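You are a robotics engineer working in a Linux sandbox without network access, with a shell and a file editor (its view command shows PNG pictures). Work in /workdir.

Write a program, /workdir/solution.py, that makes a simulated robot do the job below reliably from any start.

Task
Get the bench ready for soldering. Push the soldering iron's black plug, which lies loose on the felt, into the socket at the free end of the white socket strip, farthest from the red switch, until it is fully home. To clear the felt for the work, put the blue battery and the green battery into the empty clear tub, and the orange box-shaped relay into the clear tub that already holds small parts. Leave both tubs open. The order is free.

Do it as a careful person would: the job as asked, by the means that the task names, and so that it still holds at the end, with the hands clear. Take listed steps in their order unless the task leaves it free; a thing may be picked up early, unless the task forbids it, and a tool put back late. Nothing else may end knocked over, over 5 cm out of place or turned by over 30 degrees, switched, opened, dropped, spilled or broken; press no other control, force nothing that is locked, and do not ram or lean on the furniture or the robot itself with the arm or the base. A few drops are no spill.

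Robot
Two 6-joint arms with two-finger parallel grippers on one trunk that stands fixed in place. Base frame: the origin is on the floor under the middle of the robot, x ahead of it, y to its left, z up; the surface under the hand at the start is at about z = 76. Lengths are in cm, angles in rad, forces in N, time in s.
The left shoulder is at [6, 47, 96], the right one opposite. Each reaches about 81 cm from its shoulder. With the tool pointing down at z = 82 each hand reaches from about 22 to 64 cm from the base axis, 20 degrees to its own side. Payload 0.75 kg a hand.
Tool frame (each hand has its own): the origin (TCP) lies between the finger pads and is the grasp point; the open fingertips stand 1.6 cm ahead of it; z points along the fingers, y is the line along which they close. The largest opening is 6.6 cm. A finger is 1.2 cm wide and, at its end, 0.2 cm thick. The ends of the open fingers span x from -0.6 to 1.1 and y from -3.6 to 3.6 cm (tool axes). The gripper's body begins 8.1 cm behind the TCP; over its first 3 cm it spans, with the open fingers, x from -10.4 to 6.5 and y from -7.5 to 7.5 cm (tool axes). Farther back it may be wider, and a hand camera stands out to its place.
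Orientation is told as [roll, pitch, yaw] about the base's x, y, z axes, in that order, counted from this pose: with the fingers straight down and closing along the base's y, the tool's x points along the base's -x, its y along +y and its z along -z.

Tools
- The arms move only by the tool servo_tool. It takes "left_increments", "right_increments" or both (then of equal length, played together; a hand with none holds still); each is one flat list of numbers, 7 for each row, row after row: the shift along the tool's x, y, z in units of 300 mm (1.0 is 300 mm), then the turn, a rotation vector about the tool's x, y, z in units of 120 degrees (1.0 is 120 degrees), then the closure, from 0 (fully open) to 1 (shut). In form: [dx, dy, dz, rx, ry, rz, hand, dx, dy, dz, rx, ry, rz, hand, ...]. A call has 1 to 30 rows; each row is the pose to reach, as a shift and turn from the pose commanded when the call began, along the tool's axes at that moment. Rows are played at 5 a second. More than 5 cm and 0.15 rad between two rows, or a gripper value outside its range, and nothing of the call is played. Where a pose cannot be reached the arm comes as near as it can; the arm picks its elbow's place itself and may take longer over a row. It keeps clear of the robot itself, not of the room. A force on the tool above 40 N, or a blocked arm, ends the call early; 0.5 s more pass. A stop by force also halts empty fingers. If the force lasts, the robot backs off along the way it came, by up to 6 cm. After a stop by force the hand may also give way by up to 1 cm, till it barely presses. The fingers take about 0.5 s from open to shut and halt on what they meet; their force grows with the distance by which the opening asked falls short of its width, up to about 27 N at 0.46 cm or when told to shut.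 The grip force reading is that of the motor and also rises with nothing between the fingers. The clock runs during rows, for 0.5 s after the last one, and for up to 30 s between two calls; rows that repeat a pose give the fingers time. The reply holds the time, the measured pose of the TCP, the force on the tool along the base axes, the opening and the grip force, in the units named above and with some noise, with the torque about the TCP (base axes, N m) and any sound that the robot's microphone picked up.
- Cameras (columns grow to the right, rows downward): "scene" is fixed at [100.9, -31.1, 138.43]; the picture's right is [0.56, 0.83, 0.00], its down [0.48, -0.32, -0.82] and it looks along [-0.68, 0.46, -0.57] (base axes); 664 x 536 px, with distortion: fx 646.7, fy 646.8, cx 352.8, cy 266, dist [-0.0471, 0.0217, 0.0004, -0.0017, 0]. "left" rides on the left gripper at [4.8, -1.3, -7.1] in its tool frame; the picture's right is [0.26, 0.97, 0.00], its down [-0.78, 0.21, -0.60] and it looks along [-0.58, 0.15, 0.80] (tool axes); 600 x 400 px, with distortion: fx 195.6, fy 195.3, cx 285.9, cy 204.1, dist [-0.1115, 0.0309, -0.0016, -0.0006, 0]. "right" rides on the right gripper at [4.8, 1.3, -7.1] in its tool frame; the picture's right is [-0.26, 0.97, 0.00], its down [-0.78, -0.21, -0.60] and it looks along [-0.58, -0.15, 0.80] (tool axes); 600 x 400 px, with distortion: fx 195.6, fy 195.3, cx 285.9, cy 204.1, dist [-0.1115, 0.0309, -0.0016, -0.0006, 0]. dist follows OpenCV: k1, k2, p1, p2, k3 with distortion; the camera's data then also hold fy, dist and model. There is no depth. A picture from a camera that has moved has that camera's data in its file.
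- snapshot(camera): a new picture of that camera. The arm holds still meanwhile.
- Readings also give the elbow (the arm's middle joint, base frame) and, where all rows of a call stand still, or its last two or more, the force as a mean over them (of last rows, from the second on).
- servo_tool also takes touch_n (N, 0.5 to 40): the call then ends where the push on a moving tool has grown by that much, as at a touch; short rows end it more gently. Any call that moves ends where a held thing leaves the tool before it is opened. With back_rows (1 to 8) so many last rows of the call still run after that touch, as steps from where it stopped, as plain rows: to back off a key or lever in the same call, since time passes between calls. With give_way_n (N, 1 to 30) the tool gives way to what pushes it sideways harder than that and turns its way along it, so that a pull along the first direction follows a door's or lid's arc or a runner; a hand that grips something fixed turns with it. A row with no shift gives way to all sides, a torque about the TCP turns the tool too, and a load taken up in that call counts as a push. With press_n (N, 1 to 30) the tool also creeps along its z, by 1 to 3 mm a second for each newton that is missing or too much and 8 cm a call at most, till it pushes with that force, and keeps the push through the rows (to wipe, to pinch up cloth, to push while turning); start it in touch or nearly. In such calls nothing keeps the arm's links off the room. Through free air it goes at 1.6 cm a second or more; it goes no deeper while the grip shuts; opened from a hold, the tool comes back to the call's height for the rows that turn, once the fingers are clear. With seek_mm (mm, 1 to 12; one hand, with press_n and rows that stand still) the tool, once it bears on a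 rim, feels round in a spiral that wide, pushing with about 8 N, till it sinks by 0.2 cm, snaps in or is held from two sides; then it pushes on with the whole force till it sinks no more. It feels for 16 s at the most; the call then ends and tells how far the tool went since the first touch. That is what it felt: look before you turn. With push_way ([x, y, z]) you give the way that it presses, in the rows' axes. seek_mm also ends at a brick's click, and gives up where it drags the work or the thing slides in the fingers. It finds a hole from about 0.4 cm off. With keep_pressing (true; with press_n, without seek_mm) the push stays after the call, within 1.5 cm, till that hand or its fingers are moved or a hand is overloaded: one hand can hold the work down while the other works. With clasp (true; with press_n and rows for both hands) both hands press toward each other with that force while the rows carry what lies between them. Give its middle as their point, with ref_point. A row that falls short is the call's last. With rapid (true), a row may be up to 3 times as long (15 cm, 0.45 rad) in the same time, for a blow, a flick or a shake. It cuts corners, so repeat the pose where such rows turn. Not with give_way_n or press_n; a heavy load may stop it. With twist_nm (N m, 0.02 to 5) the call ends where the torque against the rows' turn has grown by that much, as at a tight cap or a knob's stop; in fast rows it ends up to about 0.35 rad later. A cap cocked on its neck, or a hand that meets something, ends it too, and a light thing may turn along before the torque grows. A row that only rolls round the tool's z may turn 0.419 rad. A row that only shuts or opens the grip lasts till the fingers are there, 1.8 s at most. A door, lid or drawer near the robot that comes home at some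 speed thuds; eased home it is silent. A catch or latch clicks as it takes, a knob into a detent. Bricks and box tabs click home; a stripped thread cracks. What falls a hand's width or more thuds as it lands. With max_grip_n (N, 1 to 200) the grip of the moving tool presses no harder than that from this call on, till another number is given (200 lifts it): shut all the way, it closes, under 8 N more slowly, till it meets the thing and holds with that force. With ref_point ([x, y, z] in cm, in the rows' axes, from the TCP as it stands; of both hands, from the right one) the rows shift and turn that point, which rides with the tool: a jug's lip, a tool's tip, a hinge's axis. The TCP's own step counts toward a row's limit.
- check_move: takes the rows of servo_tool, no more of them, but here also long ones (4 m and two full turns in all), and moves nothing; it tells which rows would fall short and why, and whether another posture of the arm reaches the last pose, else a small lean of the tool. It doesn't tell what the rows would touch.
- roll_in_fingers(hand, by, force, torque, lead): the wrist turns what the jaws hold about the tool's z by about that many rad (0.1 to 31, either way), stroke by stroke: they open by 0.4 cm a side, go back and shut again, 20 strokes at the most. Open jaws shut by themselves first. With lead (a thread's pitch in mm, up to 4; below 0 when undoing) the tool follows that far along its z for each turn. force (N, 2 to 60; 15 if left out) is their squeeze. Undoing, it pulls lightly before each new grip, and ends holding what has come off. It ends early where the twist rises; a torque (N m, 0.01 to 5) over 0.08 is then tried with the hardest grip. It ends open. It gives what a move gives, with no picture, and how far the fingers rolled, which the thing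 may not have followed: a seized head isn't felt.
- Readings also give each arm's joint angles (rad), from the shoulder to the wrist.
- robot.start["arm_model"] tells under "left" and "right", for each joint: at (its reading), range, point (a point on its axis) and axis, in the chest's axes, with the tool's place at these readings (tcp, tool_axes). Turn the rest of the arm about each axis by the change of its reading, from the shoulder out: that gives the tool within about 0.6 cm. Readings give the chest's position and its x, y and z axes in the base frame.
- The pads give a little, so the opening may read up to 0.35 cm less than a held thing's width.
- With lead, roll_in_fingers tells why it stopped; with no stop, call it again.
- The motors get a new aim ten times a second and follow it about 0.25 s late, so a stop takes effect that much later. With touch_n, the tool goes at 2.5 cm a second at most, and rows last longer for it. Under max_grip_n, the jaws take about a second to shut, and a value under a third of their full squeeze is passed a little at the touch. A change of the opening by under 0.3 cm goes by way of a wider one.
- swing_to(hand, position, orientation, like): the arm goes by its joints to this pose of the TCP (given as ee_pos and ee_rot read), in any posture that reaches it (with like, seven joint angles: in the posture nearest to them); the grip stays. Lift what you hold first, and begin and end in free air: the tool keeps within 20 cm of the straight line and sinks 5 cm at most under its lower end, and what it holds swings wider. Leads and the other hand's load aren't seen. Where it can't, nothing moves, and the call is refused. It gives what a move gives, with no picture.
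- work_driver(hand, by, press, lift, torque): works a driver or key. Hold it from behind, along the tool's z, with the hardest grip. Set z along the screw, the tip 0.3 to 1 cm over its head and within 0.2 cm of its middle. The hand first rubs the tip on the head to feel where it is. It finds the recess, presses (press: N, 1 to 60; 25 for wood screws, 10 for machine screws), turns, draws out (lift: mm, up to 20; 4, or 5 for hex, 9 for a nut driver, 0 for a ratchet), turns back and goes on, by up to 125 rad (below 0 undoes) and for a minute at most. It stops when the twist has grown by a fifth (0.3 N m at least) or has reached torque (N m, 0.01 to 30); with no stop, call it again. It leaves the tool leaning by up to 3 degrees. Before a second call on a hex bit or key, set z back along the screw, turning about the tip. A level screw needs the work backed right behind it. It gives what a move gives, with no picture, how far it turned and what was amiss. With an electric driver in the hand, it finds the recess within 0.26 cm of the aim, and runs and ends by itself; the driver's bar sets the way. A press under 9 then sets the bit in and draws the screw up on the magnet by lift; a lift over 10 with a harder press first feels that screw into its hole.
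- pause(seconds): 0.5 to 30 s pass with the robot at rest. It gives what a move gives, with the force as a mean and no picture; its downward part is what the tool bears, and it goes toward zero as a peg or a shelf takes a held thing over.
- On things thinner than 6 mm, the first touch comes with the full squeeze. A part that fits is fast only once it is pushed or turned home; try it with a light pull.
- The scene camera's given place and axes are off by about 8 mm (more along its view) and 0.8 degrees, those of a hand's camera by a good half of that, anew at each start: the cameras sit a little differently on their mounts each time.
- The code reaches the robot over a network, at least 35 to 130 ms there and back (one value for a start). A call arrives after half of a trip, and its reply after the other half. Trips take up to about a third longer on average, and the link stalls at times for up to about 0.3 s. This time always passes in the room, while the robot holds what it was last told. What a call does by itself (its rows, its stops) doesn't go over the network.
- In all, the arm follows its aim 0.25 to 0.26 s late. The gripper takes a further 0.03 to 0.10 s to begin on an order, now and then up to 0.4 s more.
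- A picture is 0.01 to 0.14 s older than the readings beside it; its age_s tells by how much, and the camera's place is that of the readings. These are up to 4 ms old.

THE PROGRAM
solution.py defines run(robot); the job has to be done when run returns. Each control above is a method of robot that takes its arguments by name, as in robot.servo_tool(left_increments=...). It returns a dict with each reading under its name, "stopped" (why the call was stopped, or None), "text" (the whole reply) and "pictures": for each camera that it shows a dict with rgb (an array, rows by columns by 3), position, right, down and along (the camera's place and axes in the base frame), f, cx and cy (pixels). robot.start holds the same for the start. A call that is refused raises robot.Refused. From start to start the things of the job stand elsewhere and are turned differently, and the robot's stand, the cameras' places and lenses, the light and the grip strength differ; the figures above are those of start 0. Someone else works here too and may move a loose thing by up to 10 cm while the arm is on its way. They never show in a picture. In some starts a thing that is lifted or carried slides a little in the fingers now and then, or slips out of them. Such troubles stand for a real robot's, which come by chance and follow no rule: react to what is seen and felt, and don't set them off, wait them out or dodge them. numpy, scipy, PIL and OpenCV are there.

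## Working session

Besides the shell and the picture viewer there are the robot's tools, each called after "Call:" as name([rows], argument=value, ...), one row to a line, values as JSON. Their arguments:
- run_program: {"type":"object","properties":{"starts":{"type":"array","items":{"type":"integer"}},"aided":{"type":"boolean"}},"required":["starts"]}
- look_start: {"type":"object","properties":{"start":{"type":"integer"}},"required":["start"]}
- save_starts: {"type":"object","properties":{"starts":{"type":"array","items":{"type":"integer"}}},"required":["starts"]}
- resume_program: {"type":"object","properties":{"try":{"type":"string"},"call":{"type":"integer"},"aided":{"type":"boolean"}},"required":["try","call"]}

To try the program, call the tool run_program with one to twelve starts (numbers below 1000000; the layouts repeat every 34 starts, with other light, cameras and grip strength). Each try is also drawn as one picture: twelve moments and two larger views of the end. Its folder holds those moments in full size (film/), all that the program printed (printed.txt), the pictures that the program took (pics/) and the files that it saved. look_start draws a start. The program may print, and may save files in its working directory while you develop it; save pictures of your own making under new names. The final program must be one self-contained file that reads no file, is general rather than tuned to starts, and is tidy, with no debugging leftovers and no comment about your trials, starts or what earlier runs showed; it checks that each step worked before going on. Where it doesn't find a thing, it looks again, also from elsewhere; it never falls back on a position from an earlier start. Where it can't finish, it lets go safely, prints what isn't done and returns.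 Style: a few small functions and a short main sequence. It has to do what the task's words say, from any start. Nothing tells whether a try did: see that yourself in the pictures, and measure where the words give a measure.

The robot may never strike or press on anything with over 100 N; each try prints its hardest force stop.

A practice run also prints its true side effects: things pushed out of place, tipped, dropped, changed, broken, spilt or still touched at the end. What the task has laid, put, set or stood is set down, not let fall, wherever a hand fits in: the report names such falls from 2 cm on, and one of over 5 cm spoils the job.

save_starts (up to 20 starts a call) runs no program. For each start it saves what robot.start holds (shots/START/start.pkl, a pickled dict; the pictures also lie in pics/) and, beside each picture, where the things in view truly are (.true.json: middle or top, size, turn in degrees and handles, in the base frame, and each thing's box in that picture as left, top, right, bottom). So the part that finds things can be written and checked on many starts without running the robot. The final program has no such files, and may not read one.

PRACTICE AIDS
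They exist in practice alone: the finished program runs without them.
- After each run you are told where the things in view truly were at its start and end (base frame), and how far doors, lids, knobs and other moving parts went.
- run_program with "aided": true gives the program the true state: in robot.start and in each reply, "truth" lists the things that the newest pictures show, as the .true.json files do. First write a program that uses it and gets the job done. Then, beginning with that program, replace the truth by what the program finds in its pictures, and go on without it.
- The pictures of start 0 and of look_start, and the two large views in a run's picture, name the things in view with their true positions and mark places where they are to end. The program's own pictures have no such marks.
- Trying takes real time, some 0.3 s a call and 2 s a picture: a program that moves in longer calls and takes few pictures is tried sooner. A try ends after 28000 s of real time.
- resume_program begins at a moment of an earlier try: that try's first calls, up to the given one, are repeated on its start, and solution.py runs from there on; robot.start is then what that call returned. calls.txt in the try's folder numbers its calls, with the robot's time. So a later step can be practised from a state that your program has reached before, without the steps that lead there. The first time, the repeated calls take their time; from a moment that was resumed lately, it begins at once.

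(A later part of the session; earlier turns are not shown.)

```bash
cd /workdir && ls && cat mk.sh && cat src/1_base.py
```

```text
__pycache__
exp
mk.sh
pics
runs
shots
solution.py
src
start0
tools
view
#!/bin/sh
cd /workdir; if [ "$1" = final ]; then cat src/[1-8]*.py > solution.py; else cat src/[1-9]*.py > solution.py; fi; python -m py_compile solution.py && wc -l solution.py
"""Gets the bench ready for soldering: batteries and relay into their tubs, the plug into its socket.

Each arm first calibrates itself on the felt's pattern. All things are then found with the hand
cameras, and looked at again just before they are touched. Lengths are in cm, poses 4 x 4 matrices.
"""
import itertools
from collections import namedtuple
from contextlib import contextmanager

import cv2
import numpy as np
from numpy.linalg import inv, norm
from scipy import ndimage
from scipy.optimize import minimize
from scipy.spatial.transform import Rotation

FELT = 76.0             # height of the bench
WHOLE_BENCH = ((26, -55), (72, 56))     # corners of the part of it that is within reach
TRAVEL = 86.0           # least height at which the hands travel
OPEN = 6.6              # the grippers' largest opening
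REACH = 56.5            # farthest the wrist goes from the shoulder


class Setback(Exception):
    """A step did not work; the chore may be tried again."""


# ---------------------------------------------------------------- geometry

def frame(position=(0, 0, 0), axes=np.eye(3)):
    pose = np.eye(4)
    pose[:3, :3], pose[:3, 3] = axes, position
    return pose


def turn(vector):
    return cv2.Rodrigues(np.asarray(vector, float))[0]


def turn_of(pose):
    return Rotation.from_matrix(pose[:3, :3]).as_rotvec()


def nudge(six):
    """The pose given by a shift and a rotation vector."""
    return frame(six[:3], turn(six[3:6]))


def carry(pose, points):
    return np.asarray(points, float) @ pose[:3, :3].T + pose[:3, 3]


def heading(degrees):
    return turn([0, 0, np.radians(degrees)])


def bearing(vector):
    return np.degrees(np.arctan2(vector[1], vector[0]))


def wrap(degrees):
    return (degrees + 180) % 360 - 180


def raised(pose, height):
    return frame((0, 0, height)) @ pose


def pointing(azimuth, lean, sideways=0):
    """Tool axes with the fingers down, their tips leaning toward the azimuth (degrees)."""
    return heading(azimuth) @ turn([0, -np.radians(lean), 0]) @ turn([np.radians(sideways), 0, 0]) @ np.diag([-1, 1, -1])


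def circle(radius, height=0.0, count=48):
    angles = np.arange(count) * 2 * np.pi / count
    return np.c_[radius * np.cos(angles), radius * np.sin(angles), np.full(count, height)]


def grid(low, high, height, step):
    x, y = np.meshgrid(np.arange(low[0], high[0], step), np.arange(low[1], high[1], step), indexing="ij")
    return np.stack([x, y, np.full_like(x, height)], -1)


# ---------------------------------------------------------------- arms

class Chain:
    """An arm's kinematics."""
    JOINTS = [0, 1, 3, 4, 5, 6]

    def __init__(self, start, side):
        model = start["arm_model"][side]
        chest = frame(start["chest position"], np.array(start["chest axes"]).T)
        self.rest = np.array(model["at"])[self.JOINTS]
        self.limits = np.array(model["range"])[self.JOINTS]
        self.points = carry(chest, model["point"])[self.JOINTS]
        axes = (np.array(model["axis"]) @ chest[:3, :3].T)[self.JOINTS]
        self.axes = axes / norm(axes, axis=1, keepdims=True)
        self.tool = chest @ frame(model["tcp"], Rotation.from_matrix(np.array(model["tool_axes"]).T).as_matrix())
        self.shoulder = self.points[1]
        self.wrist = carry(inv(self.tool), self.points[4])

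    def forward(self, angles):
        """The tool's pose and its Jacobian."""
        pose, joints = np.eye(4), []
        for point, axis, angle in zip(self.points, self.axes, angles - self.rest):
            joints.append((carry(pose, point), pose[:3, :3] @ axis))
            rotation = turn(axis * angle)
            pose = pose @ frame(point - rotation @ point, rotation)
        pose = pose @ self.tool
        points, axes = np.array(joints).transpose(1, 0, 2)
        return pose, np.r_[np.cross(axes, pose[:3, 3] - points).T, axes.T]

    def inverse(self, goal, angles):
        for _ in range(25):
            pose, jacobian = self.forward(angles)
            miss = np.r_[goal[:3, 3] - pose[:3, 3], turn_of(goal @ inv(pose))]
            step = np.linalg.lstsq(jacobian, miss, rcond=None)[0]
            angles = angles + step * min(1, 0.4 / (abs(step).max() + 1e-12))
            if abs(step).max() < 1e-4:
                break
        return angles

    def stretch(self, pose):
        """From the shoulder to the wrist, with the tool at this pose."""
        return carry(pose, self.wrist) - self.shoulder


class Arm:
    """An arm that moves to true poses, allowing for its joints' offsets, sag and friction."""
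    PLAY = np.radians([0.18, 1.1, 0.5, 0.12, 0.18, 0.18])
    GIVE = np.array([0, 1 / 200, 1 / 500, 0, 1 / 500, 0]) / 100     # rad for each N cm
    SAG = np.radians([0, 1.3, 0.5, 0, 0, 0]) / 50

    def __init__(self, robot, side):
        self.robot, self.side, self.chain = robot, side, Chain(robot.start, side)
        self.outward = 1 if side == "left" else -1
        self.errors = np.zeros(15)          # six joint offsets, six of the camera's mount, three of the shoulder's place
        self.opening = OPEN
        self.read(robot.start)
        picture = robot.start["pictures"][side]
        axes = Rotation.from_matrix(np.array([picture[key] for key in ("right", "down", "along")]).T).as_matrix()
        self.mount = inv(self.pose) @ frame(picture["position"], axes)
        self.lens = Lens(picture)
        self.play, self.bias = np.zeros(6), np.zeros(6)
        self.command = self.angles + self.sag(self.angles)

    def read(self, reply):
        axes = Rotation.from_euler("xyz", reply[self.side + "_ee_rot"]).as_matrix() @ np.diag([-1, 1, -1])
        guess = np.array(reply[self.side + "_joint angles"])[Chain.JOINTS]
        self.angles = self.chain.inverse(frame(reply[self.side + "_ee_pos"], axes), guess)
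        self.width = reply[self.side + "_width"]

    def tool_at(self, angles, errors):
        return frame(errors[12:]) @ self.chain.forward(angles + errors[:6])[0]

    def camera_at(self, angles, errors):
        return self.tool_at(angles, errors) @ self.mount @ nudge(errors[6:12])

    @property
    def pose(self):
        return self.tool_at(self.angles, self.errors)

    def angles_for(self, pose, near):
        return self.chain.inverse(frame(-self.errors[12:]) @ pose, near + self.errors[:6]) - self.errors[:6]

    def sag(self, angles):
        return self.SAG * self.chain.forward(angles)[1][2]

    def within_reach(self, pose, reach=REACH):
        """The pose, drawn toward the shoulder as far as needed."""
        stretch = self.chain.stretch(pose)
        return frame(stretch * min(0, reach / norm(stretch) - 1)) @ pose

    def send(self, commands):
        """Plays joint commands as rows of the tool."""
        for first in range(0, len(commands), 28):
            batch = commands[first:first + 28]
            back = inv(self.chain.forward(self.command)[0])
            steps = [back @ self.chain.forward(angles)[0] for angles in batch + batch[-1:]]
            rows = [[*step[:3, 3] / 30, *turn_of(step) / np.radians(120), 1 - self.opening / OPEN] for step in steps]
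            reply = self.robot.servo_tool(**{self.side + "_increments": np.ravel(rows).tolist()})
            self.read(reply)
            self.command = self.angles if reply["stopped"] else batch[-1]
            if reply["stopped"]:
                raise Setback(f"the {self.side} arm was stopped: {reply['stopped']}")

    def move(self, goal, pace=2.0, touching=False):
        """Moves straight to the goal. In free air, what it misses by is allowed for from then on."""
        start, angles, commands = self.pose, self.angles, []
        shift, rotation = goal[:3, 3] - start[:3, 3], turn_of(goal @ inv(start))
        count = int(max(norm(shift) / pace, norm(rotation) / 0.1)) + 1
        for part in np.arange(1, count + 1) / count:
            waypoint = frame(start[:3, 3] + shift * part, turn(rotation * part) @ start[:3, :3])
            previous, angles = angles, self.angles_for(self.within_reach(waypoint, REACH + 1.5), angles)
            self.play = np.clip(self.play + 5 * (angles - previous), -self.PLAY, self.PLAY)
            commands.append(angles + self.sag(angles) + self.play + self.bias)
        self.send(commands)
        if not touching:
            self.bias = np.clip(self.bias + angles - self.angles, -0.06, 0.06)

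    def bear_down(self, force):
        """Pushes straight down, with about this force, on what the hand touches."""
        levers = self.chain.forward(self.angles)[1][2]
        self.play = -self.PLAY * np.sign(levers) * (self.GIVE > 0)
        goal = self.angles + self.sag(self.angles) + self.play + self.bias - force * self.GIVE * levers
        self.send([self.command + (goal - self.command) * part for part in (0.25, 0.5, 0.75, 1, 1)])

    def settle(self, goal, tolerance=0.15, tries=5):
        for _ in range(tries):
            self.move(goal)
            if norm(self.pose[:3, 3] - goal[:3, 3]) < tolerance:
                break

    def rise(self, height):
        if self.pose[2, 3] < height - 0.8:
            self.move(self.within_reach(raised(self.pose, height - self.pose[2, 3])), pace=1.2)

    def travel(self, goal, height=TRAVEL):
        """Rises to the height, goes over to the goal without winding up the wrist, and down to it."""
        self.rise(height)
        over = self.within_reach(raised(goal, max(0, height - goal[2, 3])))
        if abs(self.roll(over) - self.roll(self.pose)) > 150:
            middle = (over[:3, 3] + self.pose[:3, 3]) / 2
            self.move(self.within_reach(frame(middle, self.facing(middle))), pace=2.5)
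        self.move(over, pace=2.5)
        if goal[2, 3] < height:
            self.move(self.within_reach(goal), pace=1.5)

    def roll(self, pose):
        """How far the hand is turned from facing away from the shoulder, in degrees."""
        return wrap(bearing(pose[:3, 1]) - 90 - bearing(self.chain.stretch(pose)))

    def facing(self, point, swing=0):
        """Tool axes with which the arm comfortably gets to a point."""
        out = point[:2] - self.chain.shoulder[:2]
        return pointing(bearing(out) + swing, np.clip((norm(out) - 52) * 1.6, 0, 30))

    def grip(self, opening):
        self.opening = opening
        self.send([self.command] * 4)

    def look(self):
        return View(self, self.robot.snapshot(camera=self.side)["pictures"][self.side]["rgb"])

    def look_at(self, point, axes, distance):
        """Takes a picture with the point in the part that the fingers leave free."""
        distance = max(distance, (TRAVEL - point[2] + 3 * axes[2, 0]) / -axes[2, 2])
        self.travel(frame(point - distance * axes[:, 2] - 3 * axes[:, 0], axes))
        return self.look()

    def look_over(self, pose, distance, swings):
        return [self.look_at(pose[:3, 3], self.facing(pose[:3, 3], swing), distance) for swing in swings]

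    def park(self):
        self.travel(frame((28, 37 * self.outward, 104), pointing(0, 0)))


# ---------------------------------------------------------------- pictures

class Lens:
    def __init__(self, picture):
        self.focal, self.centre = np.array([picture["f"], picture["fy"]]), np.array([picture["cx"], picture["cy"]])
        self.distortion = np.array(picture["dist"], float)
        matrix = np.r_[np.c_[np.diag(self.focal), self.centre], [[0, 0, 1]]]
        pixels = grid((0, 0), picture["rgb"].shape, 0, 1.0)[..., 1::-1]
        slopes = cv2.undistortPointsIter(pixels.reshape(-1, 1, 2), matrix, self.distortion, None, None, (3, 30, 1e-4))
        self.slopes = slopes.reshape(pixels.shape).astype(np.float32)

    def pixels(self, points):
        """Pixels of points given in the camera's frame; far outside for points out of its sight."""
        ahead = points[..., 2] > 0.4 * norm(points, axis=-1)
        x, y = (points[..., k] / np.where(ahead, points[..., 2], 1e9) for k in (0, 1))
        k1, k2, p1, p2, k3 = self.distortion
        square = x * x + y * y
        gain = 1 + square * (k1 + square * (k2 + square * k3))
        bent = np.stack([x * gain + 2 * p1 * x * y + p2 * (square + 2 * x * x),
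                         y * gain + 2 * p2 * x * y + p1 * (square + 2 * y * y)], -1)
        return np.where(ahead[..., None], bent * self.focal + self.centre, -99)

    def covered_by(self, points):
        """The pixels covered by the convex hull of points given in the camera's frame."""
        corners = cv2.convexHull((points[:, :2] / np.maximum(points[:, 2:], 0.2)).astype(np.float32))[:, 0]
        covered = np.ones(self.slopes.shape[:2], bool)
        for corner, edge in zip(corners, np.roll(corners, -1, 0) - corners):
            covered &= (self.slopes[..., 0] - corner[0]) * edge[1] <= (self.slopes[..., 1] - corner[1]) * edge[0]
        return covered


FINGER_PARTS = (    # corners of two convex parts of a finger; tool axes, y from the pad's face
    [(0.86, 0, 1.6), (-0.6, 0, 1.6), (0.86, 0.2, 1.6), (-0.6, 0.2, 1.6),
     (0.4, 0, -5.5), (-1.2, 0, -5.5), (2.03, 2.18, -3.5), (-1.1, 2.18, -3.5)],
    [(2.3, 0.3, -4.1), (-1.2, 0.3, -4.1), (2.3, 3.3, -3.8), (-2.3, 3.3, -3.8),
     (3.3, 0.3, -6.9), (-1.2, 0.3, -7.5), (3.3, 3.3, -6.9), (-2.3, 3.3, -7.5)])


def colour_layers(rgb):
    """What each pixel may show, as pictures by name."""
    smooth = cv2.GaussianBlur(rgb.astype(np.float32), (0, 0), 0.8)
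    red, green, blue = smooth.transpose(2, 0, 1)
    hue, saturation, value = cv2.cvtColor(smooth, cv2.COLOR_RGB2HSV).transpose(2, 0, 1)
    reddish = (abs(wrap(hue)) < 16) & (saturation > 0.33) & (value > 35)
    level = np.median(value[reddish]) if reddish.any() else 140
    return {"felt": reddish & (value > 0.3 * level),
            "blue": (abs(hue - 212) < 25) & (saturation > 0.3) & (value > 0.15 * level),
            "green": (abs(hue - 115) < 45) & (saturation > 0.25) & (value > 0.15 * level),
            "orange": (abs(hue - 38) < 19) & (saturation > 0.15) & (value > 0.55 * level),
            "dark": (value < 0.6 * level) & (red - green < 0.16 * level),
            "black": (value < 0.6 * level) & (red - green < 0.16 * level) & (np.maximum(green, blue) - red < 0.12 * level),
            "white": (saturation < 0.25) & (value > 0.7 * level),
            "veil": (blue + 5) / (red + 5),
            "clear": green < 0.82 * red,
            "light": np.log(red + 10),
            "red": rgb[..., 0] / level}


class View:
    """A hand camera's picture, with the joint angles at which it was taken."""

    def __init__(self, arm, rgb):
        self.arm, self.angles, self.rgb = arm, arm.angles, rgb
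        self.pose = arm.camera_at(self.angles, arm.errors)
        self.tool = arm.pose
        to_camera = inv(self.pose) @ self.tool
        hidden = np.zeros(rgb.shape[:2], bool)
        for part, side in itertools.product(FINGER_PARTS, (1, -1)):
            hidden |= arm.lens.covered_by(carry(to_camera, np.add(part, (0, arm.width / 2, 0)) * (1, side, 1)))
        hidden = ndimage.binary_dilation(hidden, iterations=3)
        self.layers = {name: np.where(hidden, np.nan, layer).astype(np.float32)
                       for name, layer in colour_layers(rgb).items()}

    def pixels(self, points):
        return self.arm.lens.pixels(carry(inv(self.pose), points))

    def at_pixels(self, layer, pixels):
        return ndimage.map_coordinates(self.layers[layer], [pixels[..., 1], pixels[..., 0]], order=1, cval=np.nan)

    def at(self, layer, points):
        """The layer's values at these points of the room; nan where they are not seen."""
        return self.at_pixels(layer, self.pixels(points))


def seen_mean(values, axis=None, least=1):
    count = np.isfinite(values).sum(axis)
    return np.where(count >= least, np.nansum(values, axis) / np.maximum(count, 1), np.nan)


def votes(views, layer, points):
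    """The layer's mean at these points; views count the more, the steeper they look down on them."""
    total = weights = 0
    for view in views:
        values, rays = view.at(layer, points), view.pose[:3, 3] - points
        weight = np.isfinite(values) * (rays[..., 2] / norm(rays, axis=-1)) ** 4
        total, weights = total + weight * np.nan_to_num(values), weights + weight
    return np.where(weights > 0.06, total / np.maximum(weights, 0.06), np.nan)


# ---------------------------------------------------------------- calibration

SURVEY = (  # the point looked at (y toward the arm's own side), distance, azimuth, lean
    ((34, 22), 24, 0, -5), ((48, 24), 26, 0, 5), ((60, 28), 24, 0, 25), ((60, 10), 22, -30, 30),
    ((48, 0), 24, -35, 18), ((36, 4), 22, -30, 8), ((45, 5), 15, -75, 30), ((43, 8), 13, -110, 10),
    ((42, 10), 14, -50, 0), ((45, 8), 13, -20, 30), ((43, 12), 14, 55, 20))
USUAL_ERRORS = np.array([0.02, 0.015, 0.015, 0.04, 0.03, 0.03] + [0.3] * 3 + [0.008] * 3 + [0.2] * 3)


def survey(arm):
    """Pictures of the arm's half of the bench, from many postures."""
    middle = 0 if arm.side == "left" else -8
    return [arm.look_at(np.array([x, middle + y * arm.outward, FELT]), pointing(azimuth * arm.outward, lean), distance)
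            for (x, y), distance, azimuth, lean in SURVEY]


def felt_pattern(view, points):
    """The felt's stains and specks at a grid of points, and where plain felt is seen."""
    plain = (view.at("felt", points) > 0.99).astype(np.uint8)
    plain = cv2.erode(plain, np.ones((5, 5))).astype(np.float32)
    light = np.nan_to_num(view.at("light", points)) * plain
    fine, coarse = (cv2.GaussianBlur(light, (0, 0), blur) / (cv2.GaussianBlur(plain, (0, 0), blur) + 1e-6) for blur in (1, 5))
    return np.clip(fine - coarse, -0.08, 0.08) * plain, plain


def peak_of(scores):
    """Where a map of correlations has a distinct peak, from its middle; else None."""
    row, column = np.unravel_index(scores.argmax(), scores.shape)
    if scores[row, column] < 0.6 or min(row, column) == 0 or max(row, column) == len(scores) - 1:
        return None
    (a, b, c), (d, e, f), (g, h, i) = scores[row - 1:row + 2, column - 1:column + 2]
    bend = np.array([[b + h - 2 * e, (a + i - c - g) / 4], [(a + i - c - g) / 4, d + f - 2 * e]])
    if np.linalg.eigvalsh(bend)[1] > -0.02:
        return None
    return np.array([row, column]) - len(scores) // 2 - np.linalg.solve(bend, [(h - b) / 2, (f - d) / 2])


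def match_felt(views, step, search, half=14):
    """Spots of the felt seen in two views: the views' numbers, and the ray of each."""
    points, margin = grid(*WHOLE_BENCH, FELT, step), half + search
    patterns = [felt_pattern(view, points) for view in views]
    usable = [np.pad(cv2.blur(plain, (2 * half, 2 * half)) * plain > 0.7, margin) for _, plain in patterns]
    patterns = [np.pad(pattern, margin) for pattern, _ in patterns]
    pairs, rays = [], []
    for i, j in itertools.combinations(range(len(views)), 2):
        spots = cv2.goodFeaturesToTrack(patterns[i], 40, 0.02, 11, mask=np.uint8(usable[i] & usable[j]), blockSize=9)
        for column, row in [] if spots is None else spots[:, 0].astype(int):
            patch, around = (patterns[k][row - size:row + size + 1, column - size:column + size + 1]
                             for k, size in ((i, half), (j, margin)))
            shift = peak_of(cv2.matchTemplate(around, patch, cv2.TM_CCOEFF_NORMED))
            if shift is not None:
                spot = points[row - margin, column - margin]
                pairs.append((i, j))
                rays.append((carry(inv(views[i].pose), spot), carry(inv(views[j].pose), spot + [*shift * step, 0])))
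    return np.array(pairs), np.array(rays)


def robust_fit(misses, values, usual, rounds=10):
    """Brings the misses (in units of their noise) near zero, with values of about the usual size."""
    for number in range(rounds):
        miss = misses(values)
        slopes = np.array([misses(values + change) - miss for change in np.diag(usual) * 1e-3]).T * 1e3
        weights = 1 / (1 + (miss / max(1, 4 - number / 2)) ** 2)
        values = values - usual * np.linalg.solve(slopes.T * weights @ slopes + np.eye(len(usual)),
                                                  slopes.T * weights @ miss + values / usual)
    return values, misses(values)


def calibrate(arms, views):
    """Finds the arms' errors, as those with which all views agree about the felt."""
    errors = np.zeros(len(arms) * len(USUAL_ERRORS))

    def poses_with(errors):
        shares = dict(zip(arms, np.split(errors, len(arms))))
        return np.array([view.arm.camera_at(view.angles, shares[view.arm]) for view in views])

    def misses(errors):
        poses = poses_with(errors)[pairs]
        along = np.einsum("nkij,nkj->nki", poses[..., :3, :3], rays)
        spots = poses[..., :2, 3] + along[..., :2] * (FELT - poses[..., 2:3, 3]) / along[..., 2:]
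        return (spots[:, 0] - spots[:, 1]).ravel() / noise

    for step, search, noise in ((0.3, 22, 0.8), (0.2, 10, 0.25), (0.12, 4, 0.08)):
        pairs, rays = match_felt(views, step, search)
        if len(pairs) < 120:
            raise Setback("too little of the felt's pattern is seen")
        errors, miss = robust_fit(misses, errors, np.tile(USUAL_ERRORS, len(arms)))
        for view, pose in zip(views, poses_with(errors)):
            view.pose = pose
    if np.median(abs(miss)) > 1:
        raise Setback("the pictures of the felt do not agree")
    for arm, share in zip(arms, np.split(errors, len(arms))):
        arm.errors = share
```

```bash
cd /workdir && cat src/2_find.py
```

```text
# ---------------------------------------------------------------- finding things

Part = namedtuple("Part", "name colour size tub")
PARTS = {"relay": Part("relay", "orange", (2.9, 2.9, 2.0), "parts tub"),
         "blue battery": Part("blue battery", "blue", (5.0, 1.4, 1.4), "empty tub"),
         "green battery": Part("green battery", "green", (5.0, 1.4, 1.4), "empty tub")}
TUBS = {"empty tub": (4.9, False), "parts tub": (5.2, True)}    # the radius of the rim; has it black parts in it?
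TUB_RIM, TUB_FOOT, TUB_HEIGHT = 4.9, 3.5, 5.45
PLATE, PITCH, RING = 4.0, 8.8, 2.475    # the sockets' height, their spacing, the ring round each
PIN, PLUG_TOP, SLEEVE = 1.7, 4.2, 3.1   # heights above the pins' tips


def around(pose, radius):
    return pose[:2, 3] - radius, pose[:2, 3] + radius


def disc(radius):
    return cv2.getStructuringElement(cv2.MORPH_ELLIPSE, (2 * round(radius) + 1,) * 2)


def patches(mask, points):
    """For each patch of a mask on a grid: its pose (x along its length), length, width and area."""
    labels, count = ndimage.label(mask)
    step = points[1, 0, 0] - points[0, 0, 0]
    for label in range(1, count + 1):
        cells = points[labels == label]
        middle, sides, angle = cv2.minAreaRect(cells[:, :2].astype(np.float32))
        pose = frame((*middle, cells[0, 2]), heading(angle + 90 * (sides[0] < sides[1])))
        yield pose, max(sides) + step, min(sides) + step, len(cells) * step ** 2


def find_part(part, views, region):
    """The pose of the patch that has the part's colour and size and lies apart from other things."""
    length, width, height = part.size
    points = grid(*region, FELT + height / 2, 0.12)
    mask = np.uint8(votes(views, part.colour, points) > 0.55)
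    mask = cv2.morphologyEx(cv2.morphologyEx(mask, cv2.MORPH_CLOSE, disc(1)), cv2.MORPH_OPEN, disc(3))
    best, least = None, 0.85
    for pose, long, wide, area in patches(mask, points):
        dark = seen_mean(votes(views, "dark", carry(pose, circle(1.0) * (length / 2 + 1, width / 2 + 1, 0))))
        misfit = 0.6 * (abs(long - 1.05 * length) + abs(wide - 1.05 * width)) + 1 - area / (long * wide) + dark
        if misfit < least:
            best, least = pose, misfit
    return best


def find_tub(name, views, region):
    """The pose of the named tub, whose wall lies like a pale veil over the felt."""
    (radius, filled), step = TUBS[name], 0.2
    points = grid(region[0] - np.float64(6), region[1] + np.float64(6), FELT + TUB_HEIGHT, step)
    veil, clear = votes(views, "veil", points), votes(views, "clear", points)
    rises = []
    for way in circle(1 / step, count=36)[:, :2]:
        wall, rim, outside = (ndimage.shift(layer, -np.round(way * (radius + out)), order=0, cval=np.nan)
                              for layer, out in ((clear, -1.0), (veil, -0.3), (veil, 0.4)))
        rises.append(np.clip((rim - outside) / 0.15, -1, 1) * wall)
    score = ndimage.gaussian_filter(np.nan_to_num(seen_mean(np.array(rises), 0, least=20)), 1)
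    inner = ((points[..., :2] > region[0]) & (points[..., :2] < region[1])).all(-1)
    peaks = (score == ndimage.maximum_filter(score, int(8 / step))) & (score > 0.45) & inner
    for x, y, _ in points[peaks][np.argsort(-score[peaks])]:
        floor = np.concatenate([circle(radius, FELT + 1.3) for radius in (1.2, 2.2, 3.0)]) + (x, y, 0)
        if (seen_mean(votes(views, "black", floor)) > 0.15) == filled:
            return frame((x, y, FELT))
    return None


def lies_in(part, tub, views):
    """Does a patch of the part's colour and of much of its size show within the tub?"""
    areas = [0]
    for height in np.arange(0.7, 4.5, 0.7):
        points = grid(*around(tub, TUB_RIM), FELT + height, 0.15)
        mask = (votes(views, part.colour, points) > 0.6) & (from_tub(tub, points) < -0.3)
        areas += [area for _, _, _, area in patches(cv2.morphologyEx(np.uint8(mask), cv2.MORPH_OPEN, disc(2)), points)]
    return max(areas) > 0.55 * part.size[0] * part.size[1]


def find_strip(views):
    """The rough pose of the socket farthest from the switch; its y points along the strip."""
    points = grid(*WHOLE_BENCH, FELT + PLATE, 0.25)
    white = np.uint8(votes(views, "white", points) > 0.6)
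    solid = ndimage.binary_fill_holes(cv2.morphologyEx(white, cv2.MORPH_CLOSE, disc(5)))
    solid = cv2.morphologyEx(np.uint8(solid), cv2.MORPH_OPEN, disc(10))
    red = points[(votes(views, "felt", points) > 0.5) & (cv2.erode(solid, disc(4)) > 0)]
    for pose, length, width, area in patches(solid, points):
        switch = carry(inv(pose), red)
        switch = switch[(abs(switch[:, 0]) < length / 2) & (abs(switch[:, 1]) < width / 2), 0]
        if length > 3.4 * PITCH and 7.5 < width < 13 and len(switch) > 10:
            socket = pose @ frame(axes=heading(-90 if np.median(switch) > 0 else 90)) @ frame((0, 5.3 - length / 2, 0))
            return frame((1.5, 0, 0)) @ socket      # the patch includes the strip's near wall
    return None


def find_socket(views, guess):
    """The socket's exact pose, from the thin rings round it and its neighbour; None if they don't show."""
    lines = [np.clip(cv2.morphologyEx(np.nan_to_num(view.layers["light"]), cv2.MORPH_BLACKHAT, disc(3)), 0, 0.25)
             * (np.nan_to_num(view.layers["white"]) > 0) for view in views]
    lines = [cv2.GaussianBlur(line, (0, 0), 0.8) for line in lines]
    rings = np.r_[circle(RING, count=90), circle(RING, count=90) + (0, PITCH, 0)]

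    def pose_of(values):
        return guess @ frame(values[:3], heading(values[3]))

    def faintness(values):
        pixels = [view.pixels(carry(pose_of(values), rings)) for view in views]
        return -np.mean([ndimage.map_coordinates(line, spots.T[::-1], order=1) for line, spots in zip(lines, pixels)])

    shifts = np.arange(-1.6, 1.7, 0.2)
    start = min(itertools.product(shifts, shifts, (-0.2, 0.2), (-3, -1, 1, 3)), key=faintness)
    simplex = start + np.r_[np.zeros((1, 4)), np.diag([0.1, 0.1, 0.1, 1])]
    fit = minimize(faintness, start, method="Nelder-Mead", options={"initial_simplex": simplex, "xatol": 0.003})
    beside = np.mean([faintness(fit.x + (x, y, 0, 0)) for x, y, _ in circle(0.5, count=8)])
    return pose_of(fit.x) if fit.fun < 1.8 * beside else None


# The plug's frame: the origin between the pins' tips, z up its axis, x along the cord's sleeve.
PLUG_PROFILE = ((1.73, 1.61), (1.74, 2.0), (1.68, 2.5), (1.58, 3.13), (1.46, 3.64), (1.1, 4.15))
PLUG_BODY = np.concatenate([circle(radius, height) for radius, height in PLUG_PROFILE])
PLUG_FACE = circle(*PLUG_PROFILE[-1], 36)
PLUG_SLEEVE = np.concatenate([circle(0.47, along, 16)[:, ::-1] for along in (1.4, 3.3)]) + (0, 0, SLEEVE)
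PLUG_INSIDE = np.r_[PLUG_BODY[::7] * (0.85, 0.85, 1), np.linspace((2, 0, SLEEVE), (3.8, 0, SLEEVE), 20)]


def plug_outline(view, pose):
    """Points on the plug's edges in this view (plug frame), and the way from dark to bright at each."""
    shapes = [view.pixels(carry(pose, part)).astype(np.float32) for part in (PLUG_BODY, PLUG_SLEEVE)]
    points, ways = [], []
    for part, pixels, other in zip((PLUG_BODY, PLUG_SLEEVE), shapes, shapes[::-1]):
        order, other = cv2.convexHull(pixels, returnPoints=False)[:, 0], cv2.convexHull(other)
        lengths = np.r_[0, np.cumsum(norm(pixels[np.roll(order, -1)] - pixels[order], axis=1))]
        for distance in np.arange(0, lengths[-1], 2.0):
            edge = np.searchsorted(lengths, distance, "right") - 1
            a, b = order[edge], order[(edge + 1) % len(order)]
            share, along = (distance - lengths[edge]) / (lengths[edge + 1] - lengths[edge]), pixels[b] - pixels[a]
            point = part[a] + share * (part[b] - part[a])
            at_cord = part is PLUG_SLEEVE and point[0] > PLUG_SLEEVE[:, 0].max() - 0.05
            if not at_cord and cv2.pointPolygonTest(other, (pixels[a] + share * along).tolist(), True) < -2:
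                points.append(point)
                ways.append(along)
    face, sight = view.pixels(carry(pose, PLUG_FACE)), carry(inv(pose), view.pose[:3, 3]) - PLUG_FACE
    against_body = (sight * (PLUG_FACE * (1, 1, 0) + (0, 0, 1))).sum(1) > 0.4 * norm(sight, axis=1)
    points += list(PLUG_FACE[against_body & (sight[:, 2] > 0)])
    ways += list((np.roll(face, -1, 0) - np.roll(face, 1, 0))[against_body & (sight[:, 2] > 0)])
    normals = np.reshape(ways, (-1, 2))[:, ::-1] * (1, -1)
    return np.reshape(points, (-1, 3)), normals / (norm(normals, axis=1, keepdims=True) + 1e-9)


def plug_edges(view, pose, search):
    """The outline's points, their directions, and the pixels nearby where dark gives way to bright."""
    points, normals = plug_outline(view, pose)
    pixels, offsets = view.pixels(carry(pose, points)), np.arange(-search - 2, search + 2.1, 0.25)
    red = view.at_pixels("red", pixels[:, None] + offsets[:, None] * normals[:, None])
    seen = np.isfinite(red).all(1)
    points, normals, pixels, red = points[seen], normals[seen], pixels[seen], red[seen]
    rise = np.where(red[:, :-16] < 0.6, ndimage.gaussian_filter1d(red, 3, order=1)[:, 8:-8] * 4, 0)
    steepest = rise.argmax(1)[:, None] if len(rise) else np.zeros((0, 1), int)
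    weights = np.maximum(rise - 0.6 * rise.max(1, keepdims=True), 0) * (abs(np.arange(rise.shape[1]) - steepest) < 7)
    edges = pixels + normals * (weights @ offsets[8:-8] / (weights.sum(1) + 1e-9))[:, None]
    return points, normals, np.where(rise.max(1, keepdims=True) > 0.03, edges, np.nan)


def fit_plug(views, guess, slack=(1.0, 0.3), searches=(6, 4, 2.5, 2)):
    """Fits the plug's outline to the pictures, within a slack (cm, rad) of the guess.

    Returns its pose and the share of the outline that lies on an edge."""
    middle = frame((0, 0, 2.8))
    values, usual = np.zeros(6), np.repeat(slack, 3)

    def pose_of(values):
        return guess @ middle @ nudge(values) @ inv(middle)

    def misses(values):
        return np.concatenate([np.nan_to_num(((view.pixels(carry(pose_of(values), points)) - edges) * normals).sum(1), nan=9)
                               for view, (points, normals, edges) in zip(views, found)]) / 0.7

    for search in searches:
        found = [plug_edges(view, pose_of(values), search) for view in views]
        values, miss = robust_fit(misses, values, usual, rounds=7)
    return pose_of(values), (abs(miss) < 1.2).sum() / max(len(miss), 25)


def plug_guesses(views, spot):
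    """The standing pose and the lying poses at this spot that cover the dark pixels best."""
    standing = [frame(spot, heading(yaw)) for yaw in range(0, 360, 12)]
    lying = [raised(frame(spot, heading(yaw) @ turn([0, np.radians(tilt), 0]) @ heading(roll)), 1.8) @ frame((0, 0, -2.9))
             for yaw in range(0, 360, 30) for tilt in (55, 95) for roll in range(60, 301, 30)]
    for poses, count in ((standing, 1), (lying, 3)):
        cover = seen_mean(votes(views, "dark", np.array([carry(pose, PLUG_INSIDE) for pose in poses])), 1)
        yield from (poses[k] for k in np.argsort(-np.nan_to_num(cover))[:count])


def dark_spots(views, region, floor):
    """Places on this floor with a dark lump of the plug's size, the likeliest first."""
    step = 0.2
    points = grid(*region, floor + 2.6, step)
    dark = np.nan_to_num(votes(views, "dark", points)).astype(np.float32)
    core, near, wide = (cv2.filter2D(dark, -1, disc(radius / step).astype(np.float32)) for radius in (1.4, 2.8, 3.8))
    score = core / disc(1.4 / step).sum() - 1.5 * (wide - near) / (disc(3.8 / step).sum() - disc(2.8 / step).sum())
    peaks = (score == ndimage.maximum_filter(score, 21, mode="constant", cval=0)) & (score > 0.3)
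    peaks[[0, -1]] = peaks[:, [0, -1]] = False
    return points[peaks][np.argsort(-score[peaks])] - (0, 0, 2.6)


def best_plug(views, guesses):
    """The plug's pose fitted from the best of the guesses, and how much it looks like the plug."""
    fits = [fit_plug(views, guess) for guess in guesses]
    scores = [share * np.nan_to_num(seen_mean(votes(views, "dark", carry(pose, PLUG_INSIDE)))) - 0.1 * (pose[2, 2] < 0.9)
              for pose, share in fits]
    return fits[np.argmax(scores)][0], max(scores)


def find_plug(views, region, socket):
    """The pose of the loose plug, on the felt or on the strip's free end; None if nothing has its outline."""
    spots = [spot for spot in dark_spots(views, region, FELT) if from_strip(socket, spot) > 0][:4]
    spots += [spot for spot in dark_spots(views, region, FELT + PLATE)
              if from_strip(socket, spot - (0, 0, 3)) < 0 and norm(spot - socket[:3, 3]) < 1.5 * PITCH][:1]
    best, most = None, 0.4
    for spot in spots:
        nearest = sorted(views, key=lambda view: norm(view.pose[:3, 3] - spot)
                         + 99 * np.isnan(view.at("dark", [spot + (0, 0, 3)])[0]))[:4]
        pose, score = best_plug(nearest, plug_guesses(nearest, spot))
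        if score > most:
            best, most = pose, score
    return best
```

```bash
cd /workdir && cat src/3_plan.py
```

```text
# ---------------------------------------------------------------- keeping clear

def hand_points(opening):
    """Points on the fingers and on the front of the gripper's body, in the tool's frame."""
    depths = np.arange(1.6, -7.5, -0.7)
    back, front, thick = (np.interp(-depths, (-1.6, 3.5, 7), sizes)
                          for sizes in ((-0.6, -1.2, -1.6), (0.9, 2.0, 3.3), (0.25, 2.2, 3.3)))
    fingers = [np.c_[x, side * (opening / 2 + y), depths]
               for x in (back, (back + front) / 2, front) for y in (0 * thick, thick) for side in (1, -1)]
    body = [(x, y, -8.1) for x in (-3, 0, 3.5) for y in np.linspace(-7.5, 7.5, 9)]
    cameras = [(x, y, -8.1) for x in (-10.4, -7, 5, 6.5) for y in np.linspace(-3.5, 3.5, 5)]
    return np.concatenate(fingers + [body, cameras])


def from_tub(tub, points, inside=False):
    """Distances of points from a tub's wall, for things meant to be inside it or outside."""
    height = points[..., 2] - FELT
    out = norm(points[..., :2] - tub[:2, 3], axis=-1) - np.interp(height, (0, TUB_HEIGHT), (TUB_FOOT, TUB_RIM))
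    return np.maximum(-out if inside else out - 0.3, height - TUB_HEIGHT - 0.2)


def from_strip(socket, points):
    local = carry(inv(socket), points)
    strip = np.max([abs(local[..., 0]) - 4.8, -5.8 - local[..., 1], local[..., 2]], 0)
    other_plug = np.maximum(norm(local[..., :2] - (0, 2 * PITCH), axis=-1) - 3.5, local[..., 2] - 2.7)
    return np.minimum(strip, other_plug)


def from_sleeve(points):
    """Distances of points in the plug's frame from its sleeve and the start of its cord."""
    return norm(points - np.clip(points[..., :1], 1.5, 4.5) * (1, 0, 0) - (0, 0, SLEEVE), axis=-1) - 0.45


class Bench:
    """Where things were last seen, by name."""

    def __init__(self):
        self.places = {}

    def room(self, points, within=None, skip=()):
        """The least distance of the points from the tall things; they may be within one of the tubs."""
        gaps = [9.0]
        for name, pose in self.places.items():
            if name.endswith("tub"):
                gaps.append(from_tub(pose, points, name == within).min())
            elif name == "socket" and name not in skip:
                gaps.append(from_strip(pose, points).min())
            elif name == "plug" and name not in skip:
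                local = carry(inv(pose), points)
                gaps.append(min(norm(local - (0, 0, 2.8), axis=-1).min() - 2.1, from_sleeve(local).min()))
        return min(gaps)

    def tub_round(self, pose):
        """The name of the tub in which this pose lies, if any."""
        return next((name for name, tub in self.places.items()
                     if name.endswith("tub") and norm(tub[:2, 3] - pose[:2, 3]) < TUB_FOOT + 0.5), None)


def clutter(views, points):
    """How many of the low points are seen against bare felt in none of the views."""
    low = points[points[:, 2] < FELT + 2.5]
    felt = np.array([view.at("felt", low) for view in views])
    return np.sum(np.isfinite(felt).any(0) & ~(felt > 0.5).any(0))


def strain(arm, pose):
    """A cost for the posture in which the arm holds this pose; infinite if it cannot."""
    stretch = arm.chain.stretch(pose)
    roll = abs(arm.roll(pose))
    if not 25 < norm(stretch) <= REACH or roll > 115:
        return np.inf
    pitch = np.arctan2(stretch[2], norm(stretch[:2])) - np.arccos(norm(stretch) / 60.6)
    forearm = np.r_[np.cos(pitch) * stretch[:2] / norm(stretch[:2]), np.sin(pitch)]
    bend = np.degrees(np.arccos(np.clip(forearm @ pose[:3, 2], -1, 1)))
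    return max(0, norm(stretch) - 54.5) / 4 + max(0, 22 - bend) / 6 + (roll / 120) ** 2


# ---------------------------------------------------------------- planning for the small parts

def corners(part):
    length, width, height = part.size
    if length > width:
        return np.concatenate([circle(width / 2, end, 8)[:, ::-1] for end in (-length / 2, length / 2)])
    return np.array(list(itertools.product((-0.5, 0.5), repeat=3))) * part.size


def part_grasps(part, arm, pose, bench, views):
    """Ways to grasp a part, the best first: cost, the tool's pose and the opening to come with."""
    length, width, height = part.size
    rolls = length > width
    tips, within, found = hand_points(width), bench.tub_round(pose), []
    for side, skew, lean, sideways in itertools.product(range(0, 360, 180 if rolls else 90), (0, -18, 18),
                                                        range(-40, 41, 10), (0, -10, 10, -20, 20) if rolls else (0,)):
        axes = pointing(bearing(pose[:3, 0]) + side + skew, lean, sideways)
        tool = frame(pose[:3, 3] - axes @ (0.2, 0, 1.6 - height / 2 + 0.2), axes)
        tool = raised(tool, pose[2, 3] - height / 2 + 0.2 - carry(tool, tips)[:, 2].min())
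        effort = strain(arm, tool) + abs(skew) / 12 + abs(lean) / 25 + abs(sideways) / 12
        for spare in (1.8, 1.1) if np.isfinite(effort) else ():
            hand = carry(tool, hand_points(width + spare))
            room = bench.room(hand, within)
            if room > 0.1:
                cost = effort + max(0, 1 - room) * 2 + 0.3 * clutter(views, hand) * (within is None) - spare
                found.append((cost, tool, width + spare))
    return sorted(found, key=lambda way: way[0])


def tub_drop(part, arm, grasp, held, bench, views=()):
    """The tool's pose that sets a held part on its tub's floor, beside what is there; None if there is none."""
    tub, hand, shape = bench.places[part.tub], hand_points(part.size[1] + 0.8), carry(held, corners(part))
    rolls = part.size[0] > part.size[1]
    lean = np.degrees(np.arcsin(-grasp[2, 0]))
    best, least = None, np.inf
    for azimuth, tip, sideways in itertools.product(range(-180, 180, 20), (0, -10, 10, -20, 20), (0, -10, 10, -20, 20)):
        axes = pointing(azimuth, lean + tip, sideways)
        tool = frame(tub[:3, 3] - axes @ held[:3, 3], axes)
        tool = raised(tool, FELT + 0.25 - carry(tool, np.r_[shape, hand])[:, 2].min())
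        effort = strain(arm, tool) + abs(tip) / 10 + abs(sideways) / (15 if rolls else 8)
        for along, across in itertools.product((0, -0.6, 0.6), (0, -1.3, 1.3)) if effort < least else ():
            shifted = frame(heading(azimuth) @ (along, across, 0)) @ tool
            above = raised(shifted, 0 if part.tub == "empty tub" else 2)
            room = min(bench.room(carry(above, hand), part.tub), bench.room(carry(above, shape), part.tub) + 0.2)
            cost = effort + max(0, 0.9 - room) * 4 + 6 * crowding(views, carry(shifted, shape), azimuth)
            if room > 0.1 and cost < least and np.isfinite(strain(arm, shifted)):
                best, least = shifted, cost
    return best


def felt_drop(part, arm, other, grasp, held, bench, views):
    """The tool's pose that lays a held part on bare felt, as near to the other arm as may be."""
    spots = grid((33, -20), (50, 20), 0, 2.0).reshape(-1, 3)
    hand, pose = hand_points(part.size[1] + 1.8), grasp @ held
    for spot in sorted(spots, key=lambda spot: norm(spot[:2] - other.chain.shoulder[:2])):
        if seen_mean(votes(views, "felt", np.concatenate([circle(radius, FELT) for radius in (1, 2.5, 4)]) + spot)) > 0.97:
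            for twist in (0, -30, 30, -60, 60):
                tool = frame((*spot[:2], FELT + part.size[2] / 2), heading(twist) @ pose[:3, :3]) @ inv(held)
                if strain(arm, tool) < 1 and bench.room(carry(tool, hand)) > 2:
                    return tool
    return None


def plan_stowing(part, arms, pose, bench, views):
    """The arm, grasp and opening for a part, and whether that arm gets it into the tub; None if none can grasp it."""
    ways = sorted(((cost, arm, grasp, opening) for arm in arms
                   for cost, grasp, opening in part_grasps(part, arm, pose, bench, views)[:12:2]), key=lambda way: way[0])
    for _, arm, grasp, opening in ways:
        if tub_drop(part, arm, grasp, inv(grasp) @ pose, bench) is not None:
            return arm, grasp, opening, True
    return (*ways[0][1:], False) if ways else None


def crowding(views, shape, azimuth):
    """The share of a part's place, with the fingers beside it, that is taken by coloured things."""
    if not views:
        return 0
    spots = grid((-2, -1.2), (2.1, 1.3), 0, 0.4).reshape(-1, 3) @ heading(azimuth).T + shape.mean(0)
    return np.nan_to_num(seen_mean(votes(views, "blue", spots) + votes(views, "green", spots)))


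# ---------------------------------------------------------------- planning for the plug

PLUG_OPENING = 5.4


def plug_grips(leans):
    """Tool poses in the plug's frame that hold its body and leave its sleeve free, each with a cost."""
    grips = []
    for azimuth, lean in itertools.product(range(-180, 180, 6), leans):
        tool = frame((0, 0, 3.15), pointing(azimuth, lean))
        room = min(from_sleeve(carry(tool @ frame((0, 0, -back)), hand_points(opening))).min()
                   for opening, back in ((3.4, 0), (4.4, 0), (PLUG_OPENING, 0), (PLUG_OPENING, 0.35)))
        if room > 0.15:
            grips.append((tool, max(0, 0.7 - room) * 2 + max(0, lean - 35) / 8))
    return grips


def plug_pick_cost(arm, plug, grip, bench):
    cost = strain(arm, plug @ grip)
    if np.isfinite(cost):
        hand = np.concatenate([carry(plug @ grip @ frame((0, 0, -back)), hand_points(PLUG_OPENING)) for back in (0, 2, 4)])
        room = min(bench.room(hand, skip=("plug",)), hand[:, 2].min() - FELT + 0.2)
        cost += max(0, 1.2 - room) * 2 if room > 0.2 else np.inf
    return cost


def seatings(arm, bench):
    """The grips with which the arm can bring the plug into the socket: grip, the plug's pose there, cost."""
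    ways = []
    for (grip, cost), half_turn in itertools.product(plug_grips(range(24, 51, 3)), (0, 180)):
        seat = bench.places["socket"] @ frame(axes=heading(half_turn))
        cost += max(strain(arm, seat @ grip), strain(arm, raised(seat, 3) @ grip))
        if np.isfinite(cost) and bench.room(carry(raised(seat, -1) @ grip, hand_points(OPEN)), skip=("plug", "socket")) > 0.6:
            ways.append((grip, seat, cost + 0.5 * (half_turn > 0)))
    return ways


def plan_plugging(arm, plug, ways, bench):
    """The best of the ways for a plug at this pose, as cost, grip and seat; the cost is infinite if none works."""
    best = np.inf, None, None
    for grip, seat, cost in ways:
        twist = np.degrees(norm(turn_of(seat @ inv(plug))))
        cost += (twist / 70) ** 2
        if twist < 150 and cost < best[0]:
            cost += plug_pick_cost(arm, plug, grip, bench)
            if cost < best[0]:
                best = cost, grip, seat
    return best


def plan_shifting(arms, plug, ways, bench, views):
    """A small move that stands the plug where it is easier to plug in from: cost, arm, grip and the new pose."""
    middle, yaw = carry(plug, (0, 0, 2.8)), bearing(plug[:3, 0])
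    stands = []
    for shift, twist in itertools.product(np.r_[[(0, 0, 0)], circle(4, count=8), circle(8, count=12)], (0, -25, 25, -50, 50)):
        stand, likely = (frame((*(middle + shift)[:2], FELT), heading(yaw + kept * twist)) for kept in (1, 0.6))
        ground = carry(stand, np.r_[circle(2.5), circle(1.0, count=8)])
        bare = np.mean((votes(views, "felt", ground) > 0.5) | (norm(ground[:, :2] - middle[:2], axis=1) < 4.5))
        if bare > 0.85 and bench.room(carry(stand, np.r_[PLUG_BODY, PLUG_SLEEVE]), skip=("plug",)) > 1.5:
            stands.append((plan_plugging(arms[0], likely, ways, bench)[0] + norm(shift) / 8 + abs(twist) / 50, stand))
    picks = [(cost + plug_pick_cost(arm, plug, grip, bench), arm, grip)
             for arm in arms for grip, cost in plug_grips(range(0, 46, 9))]
    picks = sorted((pick for pick in picks if np.isfinite(pick[0])), key=lambda pick: pick[0])
    best = np.inf, None, None, None
    for later, stand in sorted(stands, key=lambda option: option[0])[:25]:
        for cost, arm, grip in picks:
            if later + cost < best[0]:
                cost += later + plug_pick_cost(arm, stand, grip, bench)
                if cost < best[0]:
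                    best = cost, arm, grip, stand
    return best
```

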